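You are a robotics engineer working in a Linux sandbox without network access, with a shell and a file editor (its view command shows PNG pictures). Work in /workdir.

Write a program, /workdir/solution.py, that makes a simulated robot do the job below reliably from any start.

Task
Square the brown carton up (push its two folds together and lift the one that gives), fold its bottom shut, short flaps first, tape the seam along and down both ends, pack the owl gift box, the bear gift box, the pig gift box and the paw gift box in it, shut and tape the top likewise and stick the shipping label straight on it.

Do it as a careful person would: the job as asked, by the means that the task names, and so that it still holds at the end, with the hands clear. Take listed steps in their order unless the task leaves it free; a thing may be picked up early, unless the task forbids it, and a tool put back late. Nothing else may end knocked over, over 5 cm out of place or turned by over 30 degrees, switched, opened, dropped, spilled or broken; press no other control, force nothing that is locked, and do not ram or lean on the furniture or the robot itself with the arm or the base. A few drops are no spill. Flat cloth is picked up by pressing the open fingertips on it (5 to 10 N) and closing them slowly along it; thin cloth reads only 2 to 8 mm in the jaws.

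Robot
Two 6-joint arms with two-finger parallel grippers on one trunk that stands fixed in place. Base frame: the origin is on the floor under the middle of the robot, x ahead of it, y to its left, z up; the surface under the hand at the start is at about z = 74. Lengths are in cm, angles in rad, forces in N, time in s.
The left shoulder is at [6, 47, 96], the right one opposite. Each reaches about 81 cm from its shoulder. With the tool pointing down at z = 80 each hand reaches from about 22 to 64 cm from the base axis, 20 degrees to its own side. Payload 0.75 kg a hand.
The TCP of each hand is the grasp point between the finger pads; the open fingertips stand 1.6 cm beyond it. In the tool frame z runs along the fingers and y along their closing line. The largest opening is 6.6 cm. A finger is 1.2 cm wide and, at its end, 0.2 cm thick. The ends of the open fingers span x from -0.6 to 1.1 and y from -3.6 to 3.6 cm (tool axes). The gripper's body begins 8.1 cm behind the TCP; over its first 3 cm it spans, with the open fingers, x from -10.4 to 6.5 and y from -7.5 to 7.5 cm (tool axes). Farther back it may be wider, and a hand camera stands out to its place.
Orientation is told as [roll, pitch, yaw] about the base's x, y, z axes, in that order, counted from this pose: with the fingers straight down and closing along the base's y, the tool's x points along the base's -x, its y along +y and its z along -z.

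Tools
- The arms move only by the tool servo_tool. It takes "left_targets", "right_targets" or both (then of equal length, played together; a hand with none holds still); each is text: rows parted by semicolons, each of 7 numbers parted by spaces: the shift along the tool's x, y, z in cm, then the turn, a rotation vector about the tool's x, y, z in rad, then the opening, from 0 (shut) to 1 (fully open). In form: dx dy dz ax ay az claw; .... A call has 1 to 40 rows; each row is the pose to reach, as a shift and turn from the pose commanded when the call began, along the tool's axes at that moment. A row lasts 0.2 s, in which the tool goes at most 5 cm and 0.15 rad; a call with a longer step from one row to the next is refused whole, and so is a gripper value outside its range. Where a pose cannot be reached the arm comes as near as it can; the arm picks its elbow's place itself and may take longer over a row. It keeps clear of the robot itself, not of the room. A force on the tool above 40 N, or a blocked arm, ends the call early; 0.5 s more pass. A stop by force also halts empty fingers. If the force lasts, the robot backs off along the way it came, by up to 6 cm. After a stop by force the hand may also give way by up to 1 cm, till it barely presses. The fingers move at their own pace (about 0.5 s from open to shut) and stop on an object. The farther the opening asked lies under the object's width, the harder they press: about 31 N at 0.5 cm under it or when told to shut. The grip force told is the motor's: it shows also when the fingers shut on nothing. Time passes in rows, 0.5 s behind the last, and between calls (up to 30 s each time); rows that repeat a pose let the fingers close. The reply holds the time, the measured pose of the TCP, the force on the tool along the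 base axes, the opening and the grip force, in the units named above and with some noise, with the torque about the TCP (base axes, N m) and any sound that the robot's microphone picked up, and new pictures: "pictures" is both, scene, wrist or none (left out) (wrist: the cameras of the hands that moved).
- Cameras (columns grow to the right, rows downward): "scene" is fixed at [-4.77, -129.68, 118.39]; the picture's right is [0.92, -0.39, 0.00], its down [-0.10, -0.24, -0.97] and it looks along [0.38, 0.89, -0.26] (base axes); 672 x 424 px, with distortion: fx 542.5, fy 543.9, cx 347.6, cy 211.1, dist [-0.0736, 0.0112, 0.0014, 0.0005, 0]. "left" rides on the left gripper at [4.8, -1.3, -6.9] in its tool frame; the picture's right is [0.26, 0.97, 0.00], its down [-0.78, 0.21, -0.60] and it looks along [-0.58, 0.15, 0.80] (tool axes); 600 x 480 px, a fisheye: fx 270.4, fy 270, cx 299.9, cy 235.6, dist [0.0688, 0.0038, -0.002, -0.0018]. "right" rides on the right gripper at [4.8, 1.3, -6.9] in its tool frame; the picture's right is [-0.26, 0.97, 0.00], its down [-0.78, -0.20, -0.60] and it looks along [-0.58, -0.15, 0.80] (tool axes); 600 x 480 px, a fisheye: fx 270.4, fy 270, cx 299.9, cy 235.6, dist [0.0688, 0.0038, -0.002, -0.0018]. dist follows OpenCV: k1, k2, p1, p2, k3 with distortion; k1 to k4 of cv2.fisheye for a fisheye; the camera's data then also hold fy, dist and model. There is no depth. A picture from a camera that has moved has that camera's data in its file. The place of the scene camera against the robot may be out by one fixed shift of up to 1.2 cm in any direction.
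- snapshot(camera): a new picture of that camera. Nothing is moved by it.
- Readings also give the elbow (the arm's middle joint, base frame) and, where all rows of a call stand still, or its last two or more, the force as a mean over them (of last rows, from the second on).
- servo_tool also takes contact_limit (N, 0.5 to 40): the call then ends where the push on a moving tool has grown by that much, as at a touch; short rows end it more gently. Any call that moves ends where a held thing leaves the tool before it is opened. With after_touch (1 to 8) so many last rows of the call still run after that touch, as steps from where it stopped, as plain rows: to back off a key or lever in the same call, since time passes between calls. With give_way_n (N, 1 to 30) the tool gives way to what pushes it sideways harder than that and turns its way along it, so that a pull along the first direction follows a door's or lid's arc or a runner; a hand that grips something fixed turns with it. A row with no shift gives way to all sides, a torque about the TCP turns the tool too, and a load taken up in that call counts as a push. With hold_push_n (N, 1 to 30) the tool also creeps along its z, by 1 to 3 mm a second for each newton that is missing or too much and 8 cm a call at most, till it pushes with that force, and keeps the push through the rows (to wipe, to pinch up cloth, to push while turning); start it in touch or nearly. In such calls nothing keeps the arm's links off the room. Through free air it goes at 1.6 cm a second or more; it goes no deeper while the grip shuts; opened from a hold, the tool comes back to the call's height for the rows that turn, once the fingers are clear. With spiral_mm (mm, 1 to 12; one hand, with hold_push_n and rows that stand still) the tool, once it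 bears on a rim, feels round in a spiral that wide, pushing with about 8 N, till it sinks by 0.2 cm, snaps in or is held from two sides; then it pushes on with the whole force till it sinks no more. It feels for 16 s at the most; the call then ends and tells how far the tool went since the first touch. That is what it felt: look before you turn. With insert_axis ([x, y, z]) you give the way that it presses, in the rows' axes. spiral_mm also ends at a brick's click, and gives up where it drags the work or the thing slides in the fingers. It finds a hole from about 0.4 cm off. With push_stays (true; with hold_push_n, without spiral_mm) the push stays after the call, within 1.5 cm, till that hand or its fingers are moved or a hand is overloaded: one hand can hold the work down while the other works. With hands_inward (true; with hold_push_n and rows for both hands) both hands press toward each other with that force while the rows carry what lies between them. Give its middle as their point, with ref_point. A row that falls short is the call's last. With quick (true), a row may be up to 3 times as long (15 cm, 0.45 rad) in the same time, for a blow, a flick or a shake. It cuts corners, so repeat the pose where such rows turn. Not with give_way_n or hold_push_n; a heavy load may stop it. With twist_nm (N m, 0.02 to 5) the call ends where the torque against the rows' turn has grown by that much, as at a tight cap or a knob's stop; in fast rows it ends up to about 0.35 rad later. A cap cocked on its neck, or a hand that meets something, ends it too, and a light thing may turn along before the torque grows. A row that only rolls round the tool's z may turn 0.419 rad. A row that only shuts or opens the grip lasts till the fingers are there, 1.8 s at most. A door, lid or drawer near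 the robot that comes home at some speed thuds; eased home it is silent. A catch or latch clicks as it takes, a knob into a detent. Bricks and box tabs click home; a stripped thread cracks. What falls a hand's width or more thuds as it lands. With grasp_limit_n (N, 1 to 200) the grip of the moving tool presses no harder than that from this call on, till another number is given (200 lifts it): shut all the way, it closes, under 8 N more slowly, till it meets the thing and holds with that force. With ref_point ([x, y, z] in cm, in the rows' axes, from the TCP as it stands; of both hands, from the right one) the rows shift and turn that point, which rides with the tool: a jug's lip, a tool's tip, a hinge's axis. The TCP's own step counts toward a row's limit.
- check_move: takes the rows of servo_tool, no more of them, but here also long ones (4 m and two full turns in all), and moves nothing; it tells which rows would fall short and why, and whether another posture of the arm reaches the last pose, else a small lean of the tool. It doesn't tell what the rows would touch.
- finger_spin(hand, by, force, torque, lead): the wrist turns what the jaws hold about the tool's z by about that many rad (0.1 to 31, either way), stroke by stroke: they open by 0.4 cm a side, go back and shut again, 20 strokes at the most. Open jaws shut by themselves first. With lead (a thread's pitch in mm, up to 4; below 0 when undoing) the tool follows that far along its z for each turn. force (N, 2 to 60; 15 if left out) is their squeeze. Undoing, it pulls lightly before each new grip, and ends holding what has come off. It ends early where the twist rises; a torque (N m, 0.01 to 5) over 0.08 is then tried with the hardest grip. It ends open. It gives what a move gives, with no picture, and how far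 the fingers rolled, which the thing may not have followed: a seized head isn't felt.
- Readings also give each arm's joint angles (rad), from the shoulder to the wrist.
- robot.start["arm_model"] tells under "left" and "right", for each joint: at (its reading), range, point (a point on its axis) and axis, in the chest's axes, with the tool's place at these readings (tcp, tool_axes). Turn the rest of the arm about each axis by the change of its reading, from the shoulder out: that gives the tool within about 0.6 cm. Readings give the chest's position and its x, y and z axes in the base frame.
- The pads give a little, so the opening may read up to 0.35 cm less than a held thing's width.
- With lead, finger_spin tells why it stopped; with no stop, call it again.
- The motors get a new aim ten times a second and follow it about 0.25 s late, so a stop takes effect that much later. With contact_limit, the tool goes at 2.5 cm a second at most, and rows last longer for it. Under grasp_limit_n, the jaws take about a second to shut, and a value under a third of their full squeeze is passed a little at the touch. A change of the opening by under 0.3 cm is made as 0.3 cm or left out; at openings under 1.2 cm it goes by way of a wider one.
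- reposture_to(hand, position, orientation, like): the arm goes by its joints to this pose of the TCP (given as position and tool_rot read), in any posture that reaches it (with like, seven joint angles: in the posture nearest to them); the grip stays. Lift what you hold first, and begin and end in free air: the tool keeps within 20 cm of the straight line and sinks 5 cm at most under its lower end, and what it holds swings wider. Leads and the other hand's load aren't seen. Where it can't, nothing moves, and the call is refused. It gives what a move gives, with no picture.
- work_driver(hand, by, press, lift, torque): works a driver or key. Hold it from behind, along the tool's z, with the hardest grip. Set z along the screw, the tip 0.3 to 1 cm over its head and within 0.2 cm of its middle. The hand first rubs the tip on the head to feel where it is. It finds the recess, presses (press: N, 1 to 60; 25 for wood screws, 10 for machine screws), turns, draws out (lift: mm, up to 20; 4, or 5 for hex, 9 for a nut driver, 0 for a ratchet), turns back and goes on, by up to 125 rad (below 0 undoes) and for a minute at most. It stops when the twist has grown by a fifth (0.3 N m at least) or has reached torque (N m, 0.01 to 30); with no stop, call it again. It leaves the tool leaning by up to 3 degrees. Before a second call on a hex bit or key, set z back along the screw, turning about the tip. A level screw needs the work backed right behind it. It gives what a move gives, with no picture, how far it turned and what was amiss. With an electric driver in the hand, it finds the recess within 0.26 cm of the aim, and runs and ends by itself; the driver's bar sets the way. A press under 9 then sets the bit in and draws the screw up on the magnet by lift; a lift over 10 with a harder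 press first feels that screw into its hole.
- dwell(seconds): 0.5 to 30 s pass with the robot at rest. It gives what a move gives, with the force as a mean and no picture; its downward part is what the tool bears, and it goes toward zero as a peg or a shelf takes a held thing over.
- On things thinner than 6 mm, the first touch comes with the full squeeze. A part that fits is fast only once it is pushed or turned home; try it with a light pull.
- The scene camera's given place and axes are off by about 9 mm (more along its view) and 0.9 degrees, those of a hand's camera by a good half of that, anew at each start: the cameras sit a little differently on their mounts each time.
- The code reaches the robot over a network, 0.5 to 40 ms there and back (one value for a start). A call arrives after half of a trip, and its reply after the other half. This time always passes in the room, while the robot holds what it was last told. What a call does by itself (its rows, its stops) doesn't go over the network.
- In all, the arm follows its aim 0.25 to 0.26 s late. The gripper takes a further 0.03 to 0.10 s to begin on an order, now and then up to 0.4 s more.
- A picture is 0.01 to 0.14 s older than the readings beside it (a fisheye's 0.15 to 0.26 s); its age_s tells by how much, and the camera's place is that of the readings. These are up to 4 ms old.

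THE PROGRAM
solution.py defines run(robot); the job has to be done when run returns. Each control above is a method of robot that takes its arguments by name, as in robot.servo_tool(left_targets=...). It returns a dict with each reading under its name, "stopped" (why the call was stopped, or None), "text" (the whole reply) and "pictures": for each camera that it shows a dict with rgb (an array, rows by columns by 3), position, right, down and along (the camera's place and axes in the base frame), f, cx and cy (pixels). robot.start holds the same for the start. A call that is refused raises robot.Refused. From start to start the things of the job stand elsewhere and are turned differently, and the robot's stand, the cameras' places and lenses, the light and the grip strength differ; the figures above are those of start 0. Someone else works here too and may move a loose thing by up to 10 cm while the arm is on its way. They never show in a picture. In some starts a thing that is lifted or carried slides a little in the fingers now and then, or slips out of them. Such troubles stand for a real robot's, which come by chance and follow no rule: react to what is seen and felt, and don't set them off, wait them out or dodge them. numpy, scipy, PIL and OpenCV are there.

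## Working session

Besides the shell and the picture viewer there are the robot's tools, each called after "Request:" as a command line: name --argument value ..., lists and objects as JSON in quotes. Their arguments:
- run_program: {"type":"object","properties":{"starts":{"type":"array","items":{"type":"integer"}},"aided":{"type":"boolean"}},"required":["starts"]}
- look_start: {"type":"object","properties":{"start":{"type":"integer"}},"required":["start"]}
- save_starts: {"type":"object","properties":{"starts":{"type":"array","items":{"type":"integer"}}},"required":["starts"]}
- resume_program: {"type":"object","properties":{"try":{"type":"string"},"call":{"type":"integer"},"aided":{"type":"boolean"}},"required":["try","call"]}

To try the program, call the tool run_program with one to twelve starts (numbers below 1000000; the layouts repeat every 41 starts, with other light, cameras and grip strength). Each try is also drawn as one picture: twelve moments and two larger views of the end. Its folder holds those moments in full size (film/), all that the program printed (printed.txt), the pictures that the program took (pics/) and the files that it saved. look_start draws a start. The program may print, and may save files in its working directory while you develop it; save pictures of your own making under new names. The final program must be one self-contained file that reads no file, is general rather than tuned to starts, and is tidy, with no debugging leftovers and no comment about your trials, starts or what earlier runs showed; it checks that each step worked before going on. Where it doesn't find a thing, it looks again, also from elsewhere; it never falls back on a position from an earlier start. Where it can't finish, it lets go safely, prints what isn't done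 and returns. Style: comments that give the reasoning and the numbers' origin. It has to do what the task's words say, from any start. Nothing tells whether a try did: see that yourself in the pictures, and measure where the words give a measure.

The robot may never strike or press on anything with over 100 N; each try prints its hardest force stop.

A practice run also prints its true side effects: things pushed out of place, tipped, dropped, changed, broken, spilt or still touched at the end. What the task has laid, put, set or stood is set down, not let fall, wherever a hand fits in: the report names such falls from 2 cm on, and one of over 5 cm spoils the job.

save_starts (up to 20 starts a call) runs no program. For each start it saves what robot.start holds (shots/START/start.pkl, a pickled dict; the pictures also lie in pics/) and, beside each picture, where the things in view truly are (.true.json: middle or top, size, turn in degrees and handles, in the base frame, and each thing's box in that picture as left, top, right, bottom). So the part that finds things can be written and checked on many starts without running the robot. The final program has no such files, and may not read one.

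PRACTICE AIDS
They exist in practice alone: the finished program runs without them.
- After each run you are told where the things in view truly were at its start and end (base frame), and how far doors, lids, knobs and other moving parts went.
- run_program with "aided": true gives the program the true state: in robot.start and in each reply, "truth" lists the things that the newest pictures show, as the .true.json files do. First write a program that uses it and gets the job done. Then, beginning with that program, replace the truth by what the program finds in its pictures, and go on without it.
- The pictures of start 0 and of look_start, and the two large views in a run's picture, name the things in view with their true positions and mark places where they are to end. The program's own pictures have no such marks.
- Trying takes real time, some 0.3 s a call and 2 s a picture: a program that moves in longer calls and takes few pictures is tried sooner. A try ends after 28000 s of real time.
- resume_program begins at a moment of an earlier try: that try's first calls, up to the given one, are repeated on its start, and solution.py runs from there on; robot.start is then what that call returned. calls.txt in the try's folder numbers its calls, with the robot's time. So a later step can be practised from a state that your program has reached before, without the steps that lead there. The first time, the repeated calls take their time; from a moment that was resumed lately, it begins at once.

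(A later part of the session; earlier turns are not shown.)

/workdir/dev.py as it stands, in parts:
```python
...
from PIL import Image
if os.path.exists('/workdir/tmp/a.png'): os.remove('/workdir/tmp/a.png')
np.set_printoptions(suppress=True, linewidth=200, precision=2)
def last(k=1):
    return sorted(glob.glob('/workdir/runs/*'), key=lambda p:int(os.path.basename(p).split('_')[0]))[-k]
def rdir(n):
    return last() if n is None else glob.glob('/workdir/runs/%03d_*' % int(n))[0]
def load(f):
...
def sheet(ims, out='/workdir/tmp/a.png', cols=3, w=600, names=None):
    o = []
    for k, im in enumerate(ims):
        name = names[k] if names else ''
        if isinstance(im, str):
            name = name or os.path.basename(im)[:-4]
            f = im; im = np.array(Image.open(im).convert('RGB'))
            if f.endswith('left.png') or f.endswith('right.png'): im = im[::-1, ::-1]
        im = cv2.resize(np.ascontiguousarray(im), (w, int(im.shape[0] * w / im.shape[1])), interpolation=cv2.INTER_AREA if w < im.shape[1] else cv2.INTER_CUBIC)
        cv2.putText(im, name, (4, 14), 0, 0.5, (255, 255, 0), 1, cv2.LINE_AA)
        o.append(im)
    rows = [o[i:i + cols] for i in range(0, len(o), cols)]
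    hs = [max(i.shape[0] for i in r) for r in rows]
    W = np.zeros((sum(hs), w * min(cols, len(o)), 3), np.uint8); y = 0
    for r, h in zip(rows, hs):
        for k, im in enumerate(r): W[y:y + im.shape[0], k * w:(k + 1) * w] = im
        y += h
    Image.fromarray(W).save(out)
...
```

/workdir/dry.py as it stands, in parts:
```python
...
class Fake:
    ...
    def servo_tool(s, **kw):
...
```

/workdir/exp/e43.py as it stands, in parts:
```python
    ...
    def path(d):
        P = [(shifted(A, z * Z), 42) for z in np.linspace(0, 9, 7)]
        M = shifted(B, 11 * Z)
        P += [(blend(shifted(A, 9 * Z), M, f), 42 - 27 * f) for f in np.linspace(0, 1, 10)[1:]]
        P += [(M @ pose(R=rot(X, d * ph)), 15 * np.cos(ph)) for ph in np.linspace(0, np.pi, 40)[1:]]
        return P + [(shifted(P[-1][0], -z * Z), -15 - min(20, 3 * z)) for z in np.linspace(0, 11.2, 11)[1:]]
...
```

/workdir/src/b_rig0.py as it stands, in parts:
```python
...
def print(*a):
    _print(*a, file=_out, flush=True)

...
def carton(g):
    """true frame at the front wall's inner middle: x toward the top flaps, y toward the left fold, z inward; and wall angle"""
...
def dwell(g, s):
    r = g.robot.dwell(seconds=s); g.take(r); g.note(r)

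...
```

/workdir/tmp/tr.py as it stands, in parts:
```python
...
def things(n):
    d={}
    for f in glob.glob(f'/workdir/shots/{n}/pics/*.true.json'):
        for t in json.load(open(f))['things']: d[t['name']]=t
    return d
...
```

```bash
mkdir -p /workdir/p && cd /workdir/p && cat > 10_geometry.py <<'EOF'
"""Makes up a flat carton, packs four gift boxes in it, tapes it shut and labels it.

The parts of this file, in order: geometry, the arms' kinematics and bulk, the things and the
room that they leave, driving the arms, seeing, planning each step, and the job itself.

Lengths are in cm, angles in degrees, forces in N. A pose is a 4 x 4 matrix, or an array of
them: planning lays out every way of doing a step as an array [option, waypoint] and rates them
all at once. A hand's pose is that of the point between the ends of its fingers.
"""
import itertools
from collections import namedtuple
from functools import partial
from types import SimpleNamespace

import cv2
import numpy as np
from scipy import ndimage
from scipy.spatial.transform import Rotation


class Trouble(Exception):
    """A step can't be done as things stand, or didn't work."""


def expect(condition, complaint):
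    if not condition:
        raise Trouble(complaint)


# ==== Geometry ====================================================================================

X, Y, Z = np.eye(3)
inv = np.linalg.inv
norm = partial(np.linalg.norm, axis=-1)


def vec(*numbers):
    return np.array(numbers, float)


def sin(angle):
    return np.sin(np.radians(angle))


def cos(angle):
    return np.cos(np.radians(angle))


def atan2(y, x):
    return np.degrees(np.arctan2(y, x))


def wrap(angle, period=360):
    return (angle + period / 2) % period - period / 2


def at(x=0.0, y=0.0, z=0.0):
    """The pose that shifts by x, y, z."""
    shift = np.stack(np.broadcast_arrays(x, y, z), -1)
    pose = np.tile(np.eye(4), shift.shape[:-1] + (1, 1))
    pose[..., :3, 3] = shift
    return pose


def about(axis, angle):
    """The pose that turns about axis 0, 1 or 2."""
    pose = at(np.zeros(np.shape(angle)))
    i, j = (axis + 1) % 3, (axis + 2) % 3
    pose[..., i, i] = pose[..., j, j] = cos(angle)
    pose[..., j, i] = sin(angle)
    pose[..., i, j] = -pose[..., j, i]
    return pose


rx, ry, rz = (partial(about, axis) for axis in range(3))
DOWN = ry(180)  # the tool's axes at orientation [0, 0, 0]


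def pointing(azimuth, lean, roll=0.0, tilt=0.0):
    """Fingers `lean` from straight down toward `azimuth`, and `tilt` to the left of that.

    At roll 0 they close across the lean, with the hand's camera on the underside.
    """
    return rz(azimuth) @ rx(tilt) @ ry(-np.asarray(lean)) @ rz(roll) @ DOWN


def place(pose):
    return pose[..., :3, 3]


def yaw(pose):
    return atan2(pose[..., 1, 0], pose[..., 0, 0])


def apply(pose, points):
    """Points [n, 3] given in the pose's frame, in the frame that the pose is given in."""
    return np.asarray(points) @ np.swapaxes(pose[..., :3, :3], -1, -2) + pose[..., None, :3, 3]


def to_steps(pose):
    """A pose as six numbers: its shift and its rotation vector."""
    turn = Rotation.from_matrix(pose[..., :3, :3].reshape(-1, 3, 3)).as_rotvec(degrees=True)
    return np.concatenate([place(pose), turn.reshape(place(pose).shape)], -1)


def from_steps(steps):
    steps = np.asarray(steps, float)
    pose = at(steps[..., 0], steps[..., 1], steps[..., 2])
    turn = Rotation.from_rotvec(steps[..., 3:].reshape(-1, 3), degrees=True).as_matrix()
    pose[..., :3, :3] = turn.reshape(steps.shape[:-1] + (3, 3))
    return pose


def blend(first, last, share):
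    return first @ from_steps(np.multiply.outer(share, to_steps(inv(first) @ last)))


def apart(first, last):
    """The distance and the angle between two poses."""
    steps = to_steps(inv(first) @ last)
    return norm(steps[..., :3]), norm(steps[..., 3:])


def lattice(*ranges):
    return np.array(list(itertools.product(*ranges)), float)


def options(**ranges):
    """Every combination of the values; each is a column, to broadcast against waypoints."""
    return SimpleNamespace(**dict(zip(ranges, lattice(*ranges.values()).T[..., None])))


def chain(*paths):
    """Paths [option, waypoint] joined end to end."""
    count = max(len(path) for path in paths)
    return np.concatenate([np.broadcast_to(path, (count,) + path.shape[1:]) for path in paths], 1)


EOF
cat > 20_arm.py <<'EOF'
# ==== The arms ====================================================================================
# Lengths and ranges are those of robot.start["arm_model"]. Of the seven joints that are read the
# third never moves and is left out. The wrist is kept bent one way (joint 5 above zero), so that
# each pose has one posture and no move passes the straight wrist, where the joints would jump.

SIDES = LEFT, RIGHT = 'left', 'right'
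OTHER = {LEFT: RIGHT, RIGHT: LEFT}
MIRROR = {LEFT: -1, RIGHT: 1}
SHOULDER = {LEFT: vec(6, 47, 96), RIGHT: vec(6, -47, 96)}
UPPER_ARM, CRANK, FOREARM = np.hypot(30, 6), atan2(6, 30), 30.0
REACH = 60.0  # shoulder to wrist; the arm is straight at 60.6
JOINT_LOW, JOINT_HIGH = vec(-175, -104, 11, -175, 6, -175), vec(175, 70, 178, 175, 126, 175)
TIP = at(0.25, 0, 1.6)  # from the TCP to the point between the fingers' ends
WRIST_TO_TIP = ry(90) @ at(z=19.97) @ TIP


def links(side, joints):
    """Poses of the upper arm's crank, the elbow, the wrist and the fingertips."""
    q = np.moveaxis(joints, -1, 0)
    m = MIRROR[side]
    crank = at(*SHOULDER[side]) @ rz(m * q[0]) @ ry(q[1]) @ at(z=30)
    elbow = crank @ at(6) @ ry(q[2] - 90)
    wrist = elbow @ at(FOREARM) @ rx(m * q[3]) @ ry(q[4]) @ rx(m * q[5])
    return crank, elbow, wrist, wrist @ WRIST_TO_TIP


def tip_at(side, joints):
    return links(side, joints)[-1]


def posture(side, tip):
    """The joint angles for a hand's pose, and the distance of its wrist from the shoulder."""
    wrist = at(*-SHOULDER[side]) @ tip @ inv(WRIST_TO_TIP)
    x, y, z = np.moveaxis(place(wrist), -1, 0)
    span = norm(place(wrist))
    bend = np.degrees(np.arccos(np.clip(
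        (span ** 2 - UPPER_ARM ** 2 - FOREARM ** 2) / (2 * UPPER_ARM * FOREARM), -1, 1)))
    waist = atan2(y, x)
    lean = atan2(np.hypot(x, y), z) - atan2(FOREARM * sin(bend), UPPER_ARM + FOREARM * cos(bend))
    w = ry(90 - lean - bend) @ rz(-waist) @ wrist
    m = MIRROR[side]
    return np.stack([m * waist, lean - CRANK, bend + CRANK,
                     m * atan2(w[..., 1, 0], -w[..., 2, 0]),
                     np.degrees(np.arccos(np.clip(w[..., 0, 0], -1, 1))),
                     m * atan2(w[..., 0, 1], w[..., 0, 2])], -1), span


def joint_room(joints, span):
    """How far a posture is from its limits, with 4 degrees counted like 1 cm of clearance."""
    return np.minimum(np.minimum(joints - JOINT_LOW, JOINT_HIGH - joints).min(-1) / 4, REACH - span)


# Bulk is told by balls: x, y, z, radius and depth, which is how far behind the fingertips the ball
# lies. What is carried has depth 0, like the fingertips: it may touch what is worked on.

def balls(centres, radius, depth=0.0):
    centres = np.asarray(centres, float)
    ones = np.ones(centres.shape[:-1])
    return np.concatenate([centres, np.stack([ones * radius, ones * depth], -1)], -1)


def moved(pose, bulk):
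    return balls(apply(pose, bulk[..., :3]), bulk[..., 3], bulk[..., 4])


def hand_part(*rows):
    rows = np.array(rows, float)
    return balls(rows[:, :3], rows[:, 3], -rows[:, 2])


NOTHING = np.zeros((0, 5))
# A finger is a wedge: its back flares by 22 degrees, its sides by 12.
FINGER = hand_part(*[(x, r, z, r) for x in (-0.4, 0.4) for r, z in
                     ((0.3, -0.3), (0.5, -1.3), (0.8, -2.6), (1.25, -4.3), (1.9, -6.6))],
                   (-0.2, 2, -8.8, 2.1))
# The rail that the fingers run on, the motor behind it, and the bracket opposite the camera.
PALM = hand_part(*[(x, y, -11, 1.7) for x in (-1.15, 0.65) for y in np.linspace(-6.2, 6.2, 5)],
                 *[(-0.25, 0, z, 3.2) for z in (-13.6, -16.1, -18.6, -21.6)],
                 (3, 0, -10.4, 1.5), (-4.8, 0, -14.1, 2),
                 (-10, -1, -11.2, 1.5), (-10, 1, -11.2, 1.5), (-8.9, 0, -13.2, 2.9))
CAMERA = {side: vec(4.8, 1.3 * MIRROR[side], -6.9) - place(TIP) for side in SIDES}
ROD_RADII = [3.2] * 3 + [2.4] * 4 + [3.6, 3.2] + [2.4] * 5 + [4.5] * 2  # wrist to shoulder


def hand_bulk(side, claw, load=NOTHING):
    finger = FINGER + vec(0, 3.3 * claw, 0, 0, 0)
    camera = hand_part((*CAMERA[side] + (0.5, 0, -0.7), 1.4))
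    return np.vstack([finger, finger * (1, -1, 1, 1, 1), camera, PALM, load])


def arm_bulk(side, joints, claw, load=NOTHING):
    """The balls of the forearm and upper arm, then those of the hand and its load."""
    crank, elbow, wrist, tip = links(side, joints)
    crank, elbow, wrist = (place(link)[..., None, :] for link in (crank, elbow, wrist))
    share = np.linspace(0, 1, len(ROD_RADII) // 2)[:, None]
    rods = np.concatenate([wrist + share * (elbow - wrist),
                           crank + share * (SHOULDER[side] - crank)], -2)
    return np.concatenate([balls(rods, ROD_RADII, 99), moved(tip, hand_bulk(side, claw, load))], -2)


def gap_between(some, others):
    """The least gap between two sets of balls."""
    a, b = some[..., :3], others[..., :3]
    square = ((a * a).sum(-1)[..., None] + (b * b).sum(-1)[..., None, :]
              - 2 * a @ np.swapaxes(b, -1, -2))
    gaps = np.sqrt(np.maximum(square, 0)) - some[..., 3, None] - others[..., None, :, 3]
    return gaps.min((-1, -2), initial=99)


def gap_to_itself(bulk, load):
    """The gap of the hand's bracket and load from the arm that bears them."""
    return gap_between(bulk[..., -1 - len(load):, :], bulk[..., 2:len(ROD_RADII), :])


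EOF
cat > 30_things.py <<'EOF'
# ==== The things ==================================================================================
# Their measures were taken from the things themselves.

TABLE = 74.0

# A block is a solid cuboid. Balls whose depth is under `bare` may touch it.
Block = namedtuple('Block', 'pose half bare', defaults=[-1.0])


def gap_to_block(bulk, block):
    out = np.abs(apply(inv(block.pose), bulk[..., :3])) - block.half
    gaps = norm(np.maximum(out, 0)) + np.minimum(out.max(-1), 0) - bulk[..., 3]
    return np.where(bulk[..., 4] < block.bare, 99, gaps).min(-1)


def worked_on(blocks, bare):
    return [block._replace(bare=bare) for block in blocks]


def filling(half, radius):
    """Balls that line a cuboid from within, its corners included."""
    inner = np.maximum(np.asarray(half) - 0.6 * radius, 0)
    grid = lattice(*(np.linspace(-h, h, int(np.ceil(h / radius / 1.3)) + 1) for h in inner))
    return balls(grid[np.isclose(np.abs(grid), inner).any(1)], radius)


class Thing:
    """Something with a pose. `parts` are its blocks in its own frame."""
    parts = ()

    def __init__(self, pose):
        self.pose = pose

    def but(self, **changes):
        twin = object.__new__(type(self))
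        vars(twin).update(vars(self), **changes)
        return twin

    def blocks(self):
        return [part._replace(pose=self.pose @ part.pose) for part in self.parts]


GIFT_SIZES = {'owl': (9.2, 5.4, 4.2), 'bear': (7.0, 5.0, 3.2),
              'pig': (5.2, 5.2, 3.4), 'paw': (5.2, 5.2, 2.8)}


class Gift(Thing):
    """A gift box. Its frame is at its middle, with z up."""

    def __init__(self, pose, size):
        super().__init__(pose)
        self.half = vec(*size) / 2
        self.parts = [Block(at(), self.half)]
        self.bulk = filling(self.half, 0.9)


class Feeder(Thing):
    """The feeder. Its frame is at the middle of the label's free end, with x along the label."""
    HEIGHT, LABEL_LENGTH, LABEL_WIDTH = 7.5, 11.4, 7.6
    parts = [Block(at(8.3, 0, -3.8), vec(5.9, 6.0, 3.75)), Block(at(1.2), vec(1.2, 3.8, 0.05))]


class Gun(Thing):
    """The tape gun. Its frame is at the middle of the handle, with x toward the nose and z along
    the roll's axis, which is upright while it lies on the table."""
    HEIGHT, WEIGHT = 2.9, 4.0
    BALANCE, HUB, ROLLER = vec(11, 1.5, 0), vec(12.6, 2.45, 0), vec(23.45, -3.3, 0)
    parts = [Block(at(0.25), vec(6.3, 1.0, 1.6)), Block(at(21, -1), vec(4.0, 3.6, 2.9)),
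             Block(at(*HUB), vec(5.5, 3.3, 2.9)), Block(at(*HUB), vec(3.3, 5.5, 2.9))]
    bulk = np.vstack([balls(lattice((-4.5, -1, 2.5), [0], [0]), 1.9),
                      balls(HUB + place(rz(np.arange(0, 360, 60)) @ at(3)), 3.0),
                      balls([(19.5, -1, 0), (22.5, -2.3, 0), (22.5, 0.5, 0)], 2.7)])


# The carton: half its inner length and width, its walls' height from crease to crease, the length
# of a flap, and the board's thickness.
LENGTH, WIDTH, WALL, FLAP, BOARD = 11.0, 8.0, 10.1, 8.0, 0.35
DEPTH = WALL / 2 + FLAP  # from the middle of a wall to the end of its flap
SHORT, LONG = (0, 1), (2, 3)  # the flaps at +x and -x, and at -y and +y


class Flat(Thing):
    """The carton as it comes. Its frame is on the table under the middle of its lower long wall,
    with x toward the top flaps and y toward the left fold."""
    MIDDLE, HALF = at(0, -WIDTH, 0.6), vec(DEPTH, LENGTH + WIDTH, 0.6)
    parts = [Block(MIDDLE, HALF)]
    bulk = moved(MIDDLE, filling(HALF, 1.0))


class Carton(Thing):
    """The squared carton. Its frame is in the middle of the rim that is worked on, level with the
    long flaps' creases, with x along the seam and z out of the carton.

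    `flaps` are the angles of that rim's flaps, 0 when straight and 90 when shut. `floored` says
    that the other end is shut, `skew` by how much the walls are out of square.
    """
    HALVES = WIDTH, WIDTH, LENGTH, LENGTH

    def __init__(self, pose, flaps=(0, 0, 0, 0), floored=False, skew=0.0):
        super().__init__(pose)
        self.flaps, self.floored, self.skew = vec(*flaps), floored, skew

    @property
    def height(self):
        return WALL + (BOARD / 2 if self.floored else FLAP)

    def standing(self, x, y, azimuth):
        return self.but(pose=at(x, y, TABLE + self.height) @ rz(azimuth))

    def with_flaps(self, pair, angle):
        flaps = self.flaps.copy()
        flaps[list(pair)] = angle
        return self.but(flaps=flaps)

    @property
    def creases(self):
        """A frame at the middle of each flap's crease: x points inward, z out of the carton.
        The short flaps are creased one board lower, so that the long ones can lie on them."""
        ends = rz(vec(180, 0)) @ at(-LENGTH) @ rz(self.skew) @ at(-BOARD / 2, 0, -BOARD)
        sides = rz(vec(90, -90) + self.skew) @ at(-WIDTH) @ rz(-self.skew) @ at(-BOARD / 2)
        return np.concatenate([ends, sides])

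    @property
    def parts(self):
        """The four flaps, then the four walls."""
        creases, down = self.creases, self.height / 2
        flaps, walls = creases @ ry(self.flaps) @ at(z=FLAP / 2), creases @ at(z=-down)
        return ([Block(p, vec(BOARD / 2, h, FLAP / 2)) for p, h in zip(flaps, self.HALVES)]
                + [Block(p, vec(BOARD / 2, h, down)) for p, h in zip(walls, self.HALVES)])

    @property
    def bulk(self):
        top = FLAP * max(0, cos(self.flaps).max())
        half = vec(LENGTH + BOARD, WIDTH + BOARD, (top + self.height) / 2)
        return moved(at(z=top - half[2]), filling(half, 2.5))


# ==== The room that is left =======================================================================

# The robot's own bench, the arms' feet and the post behind them.
FIXED = [Block(at(-2.5, 0, 80.3), vec(20.5, 60, 3)), Block(at(-22, 3, 125), vec(5, 9, 45)),
         Block(at(5, 47, 88), vec(9, 9, 5)), Block(at(5, -47, 88), vec(9, 9, 5))]
TABLE_TOP = Block(at(50, 0, TABLE - 50), vec(200, 200, 50))
MAP_X, MAP_Y = np.arange(10, 95, 0.5), np.arange(-95, 70, 0.5)

# One way of doing a step: the hand and its waypoints, the least clearance on the way, how much is
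# wrong with it in all, the balls that it sweeps, and the values of the options that it took.
Plan = namedtuple('Plan', 'side path room cost swept choice')


def least_room(plans):
    return min(plan.room for plan in plans)


class Scene:
    """What is known of the table: the job's things, its near edge, and where else it is bare."""

    def __init__(self):
        self.things = {}
        self.edge = vec(0, 17)  # x = edge[0] * y + edge[1]
        # Distance from the nearest foreign thing. Until the table has been seen it is taken to
        # be covered with them, about 20 cm high.
        self.bare = np.full((len(MAP_X), len(MAP_Y)), -9.0)

    def blocks(self, *left_out):
        return [block for name, thing in self.things.items() if name not in left_out
                for block in thing.blocks()]

    def inside_edge(self, points):
        return points[..., 0] - np.polyval(self.edge, points[..., 1])

    def gap_to_foreign(self, bulk):
        """Of foreign things only the ground is known. They are taken to rise from it at 2 in 1,
        which is steeper than the leaflet that leans behind the work."""
        i = np.clip((bulk[..., 0] - MAP_X[0]) * 2, 0, len(MAP_X) - 1).astype(int)
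        j = np.clip((bulk[..., 1] - MAP_Y[0]) * 2, 0, len(MAP_Y) - 1).astype(int)
        rise = np.maximum(bulk[..., 2] - TABLE - 2, 0)
        return (0.9 * self.bare[i, j] + 0.45 * rise - bulk[..., 3]).min(-1)

    def gaps(self, bulk, blocks, bare=3.0):
        """Clearances of a set of balls, one for each obstacle, along the last axis."""
        blocks = [TABLE_TOP._replace(bare=bare), *FIXED, *blocks]
        gaps = [self.gap_to_foreign(bulk), *(gap_to_block(bulk, block) for block in blocks)]
        return np.stack(np.broadcast_arrays(*gaps), -1)

    def ranked(self, side, paths, claw, blocks, choices, cost=0.0, load=NOTHING, beside=NOTHING,
               enough=2.0, count=1):
        """The best few of the paths. Each clearance under `enough` adds to an option's cost.

        `beside` are the other arm's balls. Options are looked at in the order of what their
        joints alone cost, until none that is left can be better.
        """
        joints, span = posture(side, paths)
        jumps = np.abs(np.diff(joints, axis=1)).max((1, 2), initial=0) > 120
        slack = np.where(jumps, -9, joint_room(joints, span).min(1))
        floor = np.ravel(cost) + np.maximum(enough - slack, 0) ** 2
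        order, plans = np.argsort(floor), []
        for first in range(0, len(order), 24):
            batch = order[first:first + 24]
            if len(plans) == count and floor[batch[0]] >= plans[-1].cost:
                break
            bulk = arm_bulk(side, joints[batch], claw, load)
            gaps = np.column_stack([self.gaps(bulk, blocks).min(1),
                                    gap_to_itself(bulk, load).min(1),
                                    gap_between(bulk, beside).min(1)])
            costs = floor[batch] + (np.maximum(enough - gaps, 0) ** 2).sum(1)
            plans += [Plan(side, paths[i], min(slack[i], gaps[k].min()), costs[k], bulk[k],
                           SimpleNamespace(**{name: v[i, 0] for name, v in vars(choices).items()}))
                      for k, i in enumerate(batch)]
            plans = sorted(plans, key=lambda plan: plan.cost)[:count]
        return plans

    def best(self, *args, **kwargs):
        return self.ranked(*args, **kwargs)[0]


def tightened(plan, room, enough=2.0):
    """The plan with one more clearance taken into account."""
    return plan._replace(room=min(plan.room, room), cost=plan.cost + max(enough - room, 0) ** 2)


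def best_pair(lefts, rights):
    """Of two hands' plans, played together, the pair that goes best. Each arm may be 1 cm from
    where it is read, so they keep 1 cm more from each other than from things."""
    pairs = [(left, tightened(right, gap_between(left.swept, right.swept).min() - 1))
             for left in lefts for right in rights]
    return min(pairs, key=lambda pair: pair[0].cost + pair[1].cost)


EOF
cat > 40_rig.py <<'EOF'
# ==== Driving the arms ============================================================================
# The joints are springs with friction. Each is sent further than it is meant to go: by what its
# friction holds back, by what it sags, and by what a wanted push or a load bends it. The figures
# come from comparing commands with readings, in free air and pressing on the table.

FRICTION = vec(0.2, 0.63, 0.4, 0.3, 0.3, 0.3)
SAG = vec(0, 0.23, 0.11, 0, 0, 0)
STIFFNESS = vec(6000, 24000, 22000, 7800, 3700, 1040)  # N cm for each radian
JAW = 6.6
REST = {side: at(30, -38 * MIRROR[side], 106) @ pointing(20 * MIRROR[side], 0) for side in SIDES}

# A waypoint with the force that the hand is to exert there.
Push = namedtuple('Push', 'pose force')
# What a hand carries, in the hand's frame; `contact` is the point with which it pushes.
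Load = namedtuple('Load', 'bulk weight balance contact', defaults=[NOTHING, 0.0, 0 * Z, 0 * Z])


class Hand:
    """One hand: where it is meant to be (`aim`), was sent (`sent`) and is read to be (`now`)."""

    def __init__(self, side, reply):
        self.side, self.load = side, Load()
        self.read(reply)
        self.claw = min(self.width / JAW, 1.0)
        self.halt()

    def read(self, reply):
        roll, pitch, turn = np.degrees(reply[self.side + '_tool_rot'])
        self.now = at(*reply[self.side + '_position']) @ rz(turn) @ ry(pitch) @ rx(roll) @ DOWN @ TIP
        self.width = reply[self.side + '_width']

    def halt(self):
        self.aim = self.sent = self.now
        self.force, self.drag = 0 * Z, SAG / FRICTION

    @property
    def miss(self):
        return place(self.now) - place(self.aim)

    def trim(self, share):
        """Rows count from the robot's last command, which is never told. A hand that rests off
        its aim in free air shows that this lies elsewhere than thought."""
        self.sent = self.sent @ blend(at(), inv(self.aim) @ self.now, share)

    def bulk(self):
        return arm_bulk(self.side, posture(self.side, self.now)[0], self.claw, self.load.bulk)

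    def commands(self, poses, forces):
        """What to send so that the hand passes through these poses with these forces."""
        joints = posture(self.side, np.array([self.aim, *poses]))[0]
        drags = []
        for step in wrap(np.diff(joints, axis=0)):
            self.drag = np.clip(self.drag + step / 0.23, -1, 1)
            drags.append(self.drag)
        joints = joints[1:]
        points = [self.load.contact, self.load.balance]
        nudged = tip_at(self.side, joints[:, None] + np.degrees(1e-4) * np.eye(6))
        levers = (apply(nudged, points) - apply(tip_at(self.side, joints), points)[:, None]) / 1e-4
        torques = np.einsum('njk,nk->nj', levers[:, :, 0], forces)
        torques += levers[:, :, 1, 2] * self.load.weight
        joints = joints + FRICTION * drags - SAG + np.degrees(torques / STIFFNESS)
        return tip_at(self.side, np.clip(joints, JOINT_LOW, JOINT_HIGH))


class Rig:
    def __init__(self, robot, scene):
        self.robot, self.scene = robot, scene
        self.hands = {side: Hand(side, robot.start) for side in SIDES}
        self.left, self.right = self.hands.values()
        self.heard = ''
        self.random = np.random.default_rng(0)

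    def take(self, reply):
        for hand in self.hands.values():
            hand.read(reply)
        self.heard += str(reply.get('heard', ''))
        return reply

    def wait(self, seconds):
        calls = int(np.ceil(seconds / 30))
        for _ in range(calls):
            self.take(self.robot.dwell(seconds=max(seconds / calls, 0.5)))

    def send(self, commands, **limits):
        """Plays poses row by row. Tells whether a touch that was asked for ended them early."""
        for first in range(0, len(next(iter(commands.values()))), 40):
            rows = {}
            for side, poses in commands.items():
                hand, poses = self.hands[side], poses[first:first + 40]
                steps = to_steps(TIP @ inv(hand.sent) @ poses @ inv(TIP))
                rows[side + '_targets'] = '; '.join(
                    ' '.join('%.4f' % v for v in (*s[:3], *np.radians(s[3:]), hand.claw))
                    for s in steps)
                hand.sent = poses[-1]
            reply = self.take(self.robot.servo_tool(**rows, **limits))
            why = reply['stopped'] or next((key for key in reply if 'out of reach' in key), None)
            if why:
                touched = 'contact_limit' in limits and 'as much as was asked' in why
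                for side in SIDES:
                    if side in commands or side + ' hand' in why:
                        self.hands[side].halt()
                expect(touched, why)
                return True
        return False

    def move(self, ways, speed=8.0, stay=0, **limits):
        """Takes the hands straight from waypoint to waypoint, in step with each other.

        `ways` gives each hand its poses or pushes. A row lasts 0.2 s; in it a hand turns at most
        6.5 degrees and its push changes by at most 1.5 N, which bends the arm by up to 1.3 cm.
        """
        keys = {side: [Push(self.hands[side].aim, self.hands[side].force)]
                + [key if isinstance(key, Push) else Push(key, 0 * Z) for key in way]
                for side, way in ways.items()}
        poses, forces = ({side: [] for side in ways} for _ in range(2))
        for k in range(1, max(map(len, keys.values()))):
            legs = {side: (way[min(k, len(way)) - 1], way[min(k, len(way) - 1)])
                    for side, way in keys.items()}
            rows = max(max(*np.divide(apart(a.pose, b.pose), (0.2 * speed, min(0.7 * speed, 6.5))),
                           norm(b.force - a.force) / 1.5, 1) for a, b in legs.values())
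            shares = np.linspace(0, 1, int(np.ceil(rows)) + 1)[1:]
            for side, (a, b) in legs.items():
                poses[side] += list(blend(a.pose, b.pose, shares))
                forces[side] += list(a.force + np.outer(shares, b.force - a.force))
        commands = {}
        for side in ways:
            hand = self.hands[side]
            commands[side] = hand.commands(poses[side] + poses[side][-1:] * stay,
                                           np.array(forces[side] + forces[side][-1:] * stay))
            hand.aim, hand.force = keys[side][-1]
        # A trim adds to the first step, which may then be too long for one row.
        rows = max(max(np.divide(apart(self.hands[side].sent, way[0]), (4.5, 8)))
                   for side, way in commands.items())
        shares = np.linspace(0, 1, int(rows) + 2)[1:]
        return self.send({side: np.concatenate([blend(self.hands[side].sent, way[0], shares), way[1:]])
                          for side, way in commands.items()}, **limits)

    def glide(self, ways, speed=8.0):
        """A move that ends in free air, where the hands can be trimmed."""
        self.move(ways, speed)
        for side in ways:
            hand = self.hands[side]
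            if max(np.divide(apart(hand.aim, hand.now), (1.5, 6))) > 1:
                hand.trim(1)
                self.move({side: [hand.aim]})
            hand.trim(0.6)

    def grip(self, side, claw, force=200):
        """Opens or shuts the fingers and tells the width at which they stand."""
        hand = self.hands[side]
        hand.claw = claw
        self.move({side: [Push(hand.aim, hand.force)]}, stay=3 if force == 200 else 7,
                  grasp_limit_n=force)
        return hand.width

    def press(self, side, pose, force, within=2.0):
        """Presses on a surface that is thought to lie at `pose`, and tells where it does lie.

        The arm is a spring, so the force is right only once the aim is where the hand is held.
        """
        hand, along, found = self.hands[side], force / norm(force), pose
        self.move({side: [Push(pose, 0.3 * force), Push(pose, force)]}, 5)
        for _ in range(3):
            sunk = hand.miss @ along
            found = at(*sunk * along) @ found
            expect(apart(found, pose)[0] < within, f'the {side} hand met no surface where expected')
            self.move({side: [Push(found, force)]})
            if abs(hand.miss @ along) < 0.2:
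                break
        return found

    def travel(self, side, goal, claw=None):
        """Takes a hand to a pose in free air, round whatever is in the way."""
        hand = self.hands[side]
        route = self.route(hand, goal, hand.claw if claw is None else max(claw, hand.claw))
        if claw is not None:
            hand.claw = claw
        poses = []
        for first, last in zip(route, route[1:]):
            probe = tip_at(side, np.linspace(first, last, 21))
            rows = 20 * np.max(np.transpose(apart(probe[:-1], probe[1:])) / (3.4, 6.3))
            poses += list(tip_at(side, np.linspace(first, last, int(rows) + 2)[1:]))
        self.glide({side: poses}, 18)

    def route(self, hand, goal, claw):
        """Postures between which the joints can run evenly with 3 cm to spare, or near the two
        ends with as much as there is. Ways round are drawn at random, mostly with the arm raised."""
        side, load = hand.side, hand.load.bulk
        ends, span = posture(side, np.array([hand.aim, goal]))
        expect(joint_room(ends[1], span[1]) > -0.3, f'a pose is out of the {side} arm\'s reach')
        blocks, beside = self.scene.blocks(), self.hands[OTHER[side]].bulk()

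        def spare(routes, samples):
            joints = np.concatenate([np.linspace(routes[:, k], routes[:, k + 1], samples, axis=1)
                                     for k in range(routes.shape[1] - 1)], 1)
            bulk = arm_bulk(side, joints, claw, load)
            gaps = np.dstack([self.scene.gaps(bulk, blocks, bare=-1), gap_to_itself(bulk, load) + 2,
                              gap_between(bulk, beside) - 1])
            needed = 3.0
            for end in ([0], [-1]):
                gone = norm(bulk[..., :3] - bulk[:, end, :, :3]).max(-1, keepdims=True)
                needed = np.minimum(needed, gaps[:, end] + 0.15 * gone - 0.7)
            return (gaps - needed).min((1, 2))

        if spare(ends[None], 60)[0] >= 0:
            return ends
        nearest, most = None, -np.inf
        for spread in np.linspace(0.5, 2, 10):
            shares = np.sort(np.clip(self.random.uniform(-0.4, 1.4, (30, 2, 6)), 0, 1), 1)
            vias = ends[0] + shares * (ends[1] - ends[0])
            vias += spread * self.random.normal((0, -14, -6, 0, 0, 0), (6, 12, 14, 8, 12, 8), vias.shape)
            routes = np.insert(np.clip(vias, JOINT_LOW + 6, JOINT_HIGH - 6), [0, 2], ends, axis=1)
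            lengths = norm(np.diff(routes, axis=1) * (2, 2, 1.5, 1, 1, 0.7)).sum(1)
            rough = spare(routes, 8)
            for i in np.argsort(lengths - 1000 * np.minimum(rough, 0))[:3]:
                fine = spare(routes[[i]], 40)[0]
                if fine >= 0:
                    return routes[i]
                if fine > most:
                    nearest, most = routes[i], fine
        expect(most > -1.5, f'the {side} hand finds no free way')
        return nearest

    def rest(self, *sides):
        for side in sides:
            if apart(self.hands[side].aim, REST[side])[0] > 1:
                self.travel(side, REST[side], 1.0)


EOF
cd /workdir; python3 - <<'EOF'
import scipy; print(scipy.__version__)
old={}; exec(open('src/a_base.py').read(),old)
exec(''.join(open(f'p/{n}.py').read() for n in ('10_geometry','20_arm','30_things','40_rig')))
q=vec(20,10,60,30,50,70)
for s in SIDES:
    T=tip_at(s,q); print(np.abs(T-old['fk'](s,np.radians(q))[0]@TIP).max(), posture(s,T))
print(len(Flat.bulk), len(Carton(at()).bulk), len(Gift(at(),GIFT_SIZES['owl']).bulk), len(arm_bulk('left',q,1)))
EOF
```

```text
1.16.1
1.0658141036401503e-14 (array([20., 10., 60., 30., 50., 70.]), np.float64(55.206604182492505))
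1.0658141036401503e-14 (array([20., 10., 60., 30., 50., 70.]), np.float64(55.206604182492505))
176 82 42 58
```

```bash
cd /workdir/p && cat > 50_view.py <<'EOF'
# ==== Seeing ======================================================================================

class View:
    """One picture and its camera, whose frame has x to the right, y down and z ahead."""

    def __init__(self, camera, picture):
        self.camera, self.rgb = camera, np.asarray(picture['rgb'])
        u, _, vt = np.linalg.svd(np.column_stack([picture[k] for k in ('right', 'down', 'along')]))
        self.pose = at(*picture['position'])
        self.pose[:3, :3] = u @ vt
        self.focal = vec(picture['f'], picture.get('fy', picture['f']))
        self.centre = vec(picture['cx'], picture['cy'])
        self.dist = vec(*picture.get('dist', [0] * 5))
        self.fisheye = picture.get('model') == 'fisheye'
        # Logarithms make light and shade a shift of the last channel alone.
        r, g, b = np.moveaxis(np.log(cv2.GaussianBlur(np.float32(self.rgb), (0, 0), 0.8) + 8), -1, 0)
        self.colour = np.dstack([r - g, b - g, (r + g + b) / 3])

    def project(self, points, pose=None):
        p, k = apply(inv(self.pose if pose is None else pose), points), self.dist
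        if self.fisheye:
            radius = norm(p[..., :2]) + 1e-9
            angle = np.minimum(np.arctan2(radius, p[..., 2]), 1.5)
            scale = angle * np.polyval([*k[::-1], 1], angle ** 2) / radius
            return p[..., :2] * scale[..., None] * self.focal + self.centre
        flat = p[..., :2] / np.maximum(p[..., 2:], 1e-3)
        square = np.minimum(norm(flat) ** 2, 2)[..., None]
        return flat * (1 + square * (k[0] + square * k[1])) * self.focal + self.centre

    def sample(self, image, pixels):
        """The image's values at these pixels, 0 outside it."""
        flat = np.float32(pixels).reshape(-1, pixels.shape[-2], 2)
        values = cv2.remap(np.asarray(image, np.float32), flat, None, cv2.INTER_LINEAR)
        return values.reshape(pixels.shape[:-1] + image.shape[2:])


EOF
cd /workdir; cat > d2.py <<'EOF'
import pickle, glob, json, sys, os, time
from PIL import Image
for _f in sorted(glob.glob('/workdir/p/[1-8]*.py')): exec(compile(open(_f).read(), _f, 'exec'))
np.set_printoptions(suppress=True, linewidth=200, precision=2)
def rdir(n=None):
    return sorted(glob.glob('/workdir/runs/*'))[-1] if n is None else glob.glob('/workdir/runs/%03d_*' % int(n))[0]
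def picture(f):
    d = json.load(open(f[:-4] + '.json')); d['rgb'] = np.array(Image.open(f).convert('RGB')); return d
def load(f): return View(f[:-4].split('_')[-1], picture(f))
def shot(n):
    T = {}
    for f in glob.glob(f'/workdir/shots/{n}/pics/*.true.json'):
        for t in json.load(open(f))['things']: T[t['name']] = t
    return pickle.load(open(f'/workdir/shots/{n}/start.pkl', 'rb')), T
def sheet(ims, cols=3, w=600, names=None, out='/workdir/tmp/a.png'):
    o = []
    for k, im in enumerate(ims):
        name = str(names[k]) if names else ''
        if isinstance(im, str):
            name = name or os.path.basename(im)[:-4]
            f = im; im = np.array(Image.open(im).convert('RGB'))
            if f.endswith('left.png') or f.endswith('right.png'): im = im[::-1, ::-1]
        if im.ndim == 2: im = np.dstack([np.uint8(np.clip(im * 255., 0, 255))] * 3)
        im = cv2.resize(np.ascontiguousarray(im), (w, int(im.shape[0] * w / im.shape[1])), interpolation=cv2.INTER_AREA if w < im.shape[1] else cv2.INTER_CUBIC)
        cv2.putText(im, name, (4, 14), 0, 0.45, (255, 255, 0), 1, cv2.LINE_AA)
        o.append(im)
    rows = [o[i:i + cols] for i in range(0, len(o), cols)]
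    hs = [max(i.shape[0] for i in r) for r in rows]
    W = np.zeros((sum(hs), w * min(cols, len(o)), 3), np.uint8); y = 0
    for r, h in zip(rows, hs):
        for k, im in enumerate(r): W[y:y + im.shape[0], k * w:(k + 1) * w] = im
        y += h
    Image.fromarray(W).save(out)
exec(open('/workdir/truth.py').read())
EOF
cat > truth.py <<'EOF'
def true_thing(T, name, guess=None):
    """The true Thing from a dict of truth entries, or None."""
    from scipy.optimize import least_squares
    def unit(v): return np.asarray(v, float) / norm(np.asarray(v, float))
    if name in GIFT_SIZES:
        t = T.get(name + ' gift box')
        return t and Gift(at(*t['centre']) @ rz(t['yaw']), t['size'])
    if name == 'feeder':
        t = T.get('shipping label')
        return t and Feeder(at(*t['centre']) @ rz(t['yaw'] + 90) @ at(-5.7))
    if name == 'gun':
        t = T.get('red tape gun')
        if not t: return None
        if t['tilt'] < 3: return Gun(at(*t['centre'][:2], 76.9) @ rz(t['yaw']) @ at(-9.33, -1.73))
        def res(p):
            G = guess.pose @ from_steps(p); u = G[:3, 0]
            return np.r_[(place(G) - t['handles'][0]) / .03, (place(G @ at(9.33, 1.73)) - t['centre']) / .03, (np.degrees(np.arccos(np.clip(G[2, 2], -1, 1))) - t['tilt']) / .3, wrap(yaw(G) - t['yaw']) / .3 * min(1, 8 * np.hypot(*u[:2]))]
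        return Gun(guess.pose @ from_steps(least_squares(res, np.zeros(6)).x))
    if name == 'flat':
        t = T.get('brown carton inside')
        if not t: return None
        a = t['yaw'] + 90
        w = T.get('brown carton back wall')
        if w: d = np.subtract(w['centre'], w['pivot']); a = (a + atan2(d[1], d[0]) - 90) / 2
        return Flat(at(*t['top'][:2], 74) @ rz(a) @ at(4.5))
    if name == 'carton':
        W = {s: T.get(f'brown carton {s} wall') for s in ('left', 'right', 'back')}
        s = 'right' if W['right'] else 'left'
        w = W[s]
        if not w: return None
        th = w['now']; x = -unit(w['axis']); d = unit(np.subtract(w['centre'], w['pivot']))
        y = -Rotation.from_rotvec(x * np.radians(th + (-1.25 if s == 'right' else 1.25))).apply(d)
        if W['left'] and W['right']: y = unit(np.subtract(W['left']['pivot'], W['right']['pivot']))
        z = unit(np.cross(x, y)); y = np.cross(z, x)
        mid = np.array(w['pivot']) + (11 if s == 'right' else -11) * y + 8 * (-cos(th) * y + sin(th) * z)
        end = 'top' if guess.floored else 'bottom'
        kz = x if guess.floored else -x
        kx = y if y @ guess.pose[:3, 0] > 0 else -y
        K = at(*mid + 5.05 * kz); K[:3, :3] = np.column_stack([kx, np.cross(kz, kx), kz])
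        names = (['left', 'right'] if kx @ y > 0 else ['right', 'left']) + (['front', 'back'] if K[:3, 1] @ z > 0 else ['back', 'front'])
        flaps = [T.get(f'brown carton {n} {end} flap', {'now': g})['now'] for n, g in zip(names, guess.flaps)]
        e = K[:3, :3].T @ (-cos(th) * y + sin(th) * z)
        return Carton(K, flaps, guess.floored, wrap(atan2(e[1], e[0]) - 90, 180))
EOF
cat > tmp/col.py <<'EOF'
exec(open('/workdir/d2.py').read())
import collections
R=collections.defaultdict(list)
for n in range(40):
    S,T=shot(n); F=true_thing(T,'flat')
    for c in ('left','right','scene'):
        v=View(c,S['pictures'][c])
        def col(P):
            px=v.project(P); C=v.sample(v.colour,px); ok=C[:,2]>3.95
            return np.median(C[ok],0) if ok.sum()>5 else np.full(3,np.nan)
        t=col(apply(F.pose,lattice(np.arange(-8,14),np.arange(13,40))))
        R['table '+c].append(t)
        R['flat'].append(col(apply(F.pose,lattice(np.arange(-11,12),np.arange(-25,9),[1])))-t) if 0 else None
        break
    break
EOF
cat > tmp/col.py <<'EOF'
exec(open('/workdir/d2.py').read())
import collections
R=collections.defaultdict(list); ims=[]
for n in range(40):
    S,T=shot(n); F=true_thing(T,'flat')
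    for c in ('left','right','scene'):
        v=View(c,S['pictures'][c])
        def col(P,lo=4.0):
            px=v.project(P); C=v.sample(v.colour,px); ok=C[:,2]>lo
            return np.median(C[ok],0) if ok.mean()>.4 else np.full(3,np.nan)
        A=np.arange
        t=col(apply(F.pose,lattice(A(-8,20),A(13,34),[0])))
        R['table '+c].append(t)
        R['flat '+c].append(col(apply(F.pose,lattice(A(-11,12),A(-25,9),[1])))-t)
        R['behind '+c].append(col(apply(F.pose,lattice(A(14.5,17),A(-25,9),[0])))-t)
        R['stand '+c].append(col(lattice(A(5,15),A(-25,25),[83.3]),3)-t)
        if c!='scene': R['finger'].append(np.median(v.colour[380:440,20:100].reshape(-1,3),0)-t)
        if c=='left':
            R['label'].append(col(apply(true_thing(T,'feeder').pose,lattice(A(1,11),A(-3,4),[0])))-t)
            if n%5==0:
                d=v.colour-t; ims.append(np.uint8(np.clip(128+d[::-1,::-1]*[500,500,100],0,255))[...,[0,2,1]])
for k,v in sorted(R.items()): print(k.ljust(13),*np.nanpercentile(v,[0,50,100],axis=0).T.round(2))
sheet(ims,4,350)
EOF
python3 tmp/col.py
```

```text
behind left   [-0.03  0.03  0.11] [-0.27 -0.05  0.03] [-0.5   0.02  0.25]
behind right  [0.   0.02 0.1 ] [-0.25 -0.03 -0.01] [-0.08  0.05  0.28]
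behind scene  [-0.    0.01  0.17] [-0.28 -0.06 -0.  ] [-0.09  0.1   0.47]
finger        [-0.14 -0.1   0.01] [-0.04  0.09  0.11] [-1.76 -1.14 -0.14]
flat left     [0.07 0.09 0.18] [-0.31 -0.21 -0.18] [-0.19  0.16  0.37]
flat right    [0.06 0.08 0.13] [-0.25 -0.2  -0.17] [0.06 0.19 0.4 ]
flat scene    [0.02 0.08 0.18] [-0.3  -0.19 -0.17] [-0.02  0.23  0.44]
label         [-0.16 -0.09 -0.  ] [0.01 0.08 0.16] [-0.12  0.63  0.85]
stand left    [nan nan nan] [nan nan nan] [nan nan nan]
stand right   [nan nan nan] [nan nan nan] [nan nan nan]
stand scene   [-0.18 -0.11  0.01] [-0.03  0.11  0.15] [-1.11 -0.69 -0.31]
table left    [0.01 0.08 0.16] [-0.17 -0.08  0.  ] [4.5  4.86 5.37]
table right   [0.02 0.1  0.19] [-0.18 -0.1  -0.05] [4.5  4.81 5.08]
table scene   [-0.01  0.1   0.19] [-0.19 -0.09  0.01] [4.49 4.66 4.96]
numpy/lib/_nanfunctions_impl.py:1617: RuntimeWarning: All-NaN slice encountered
  return fnb._ureduce(a,
```

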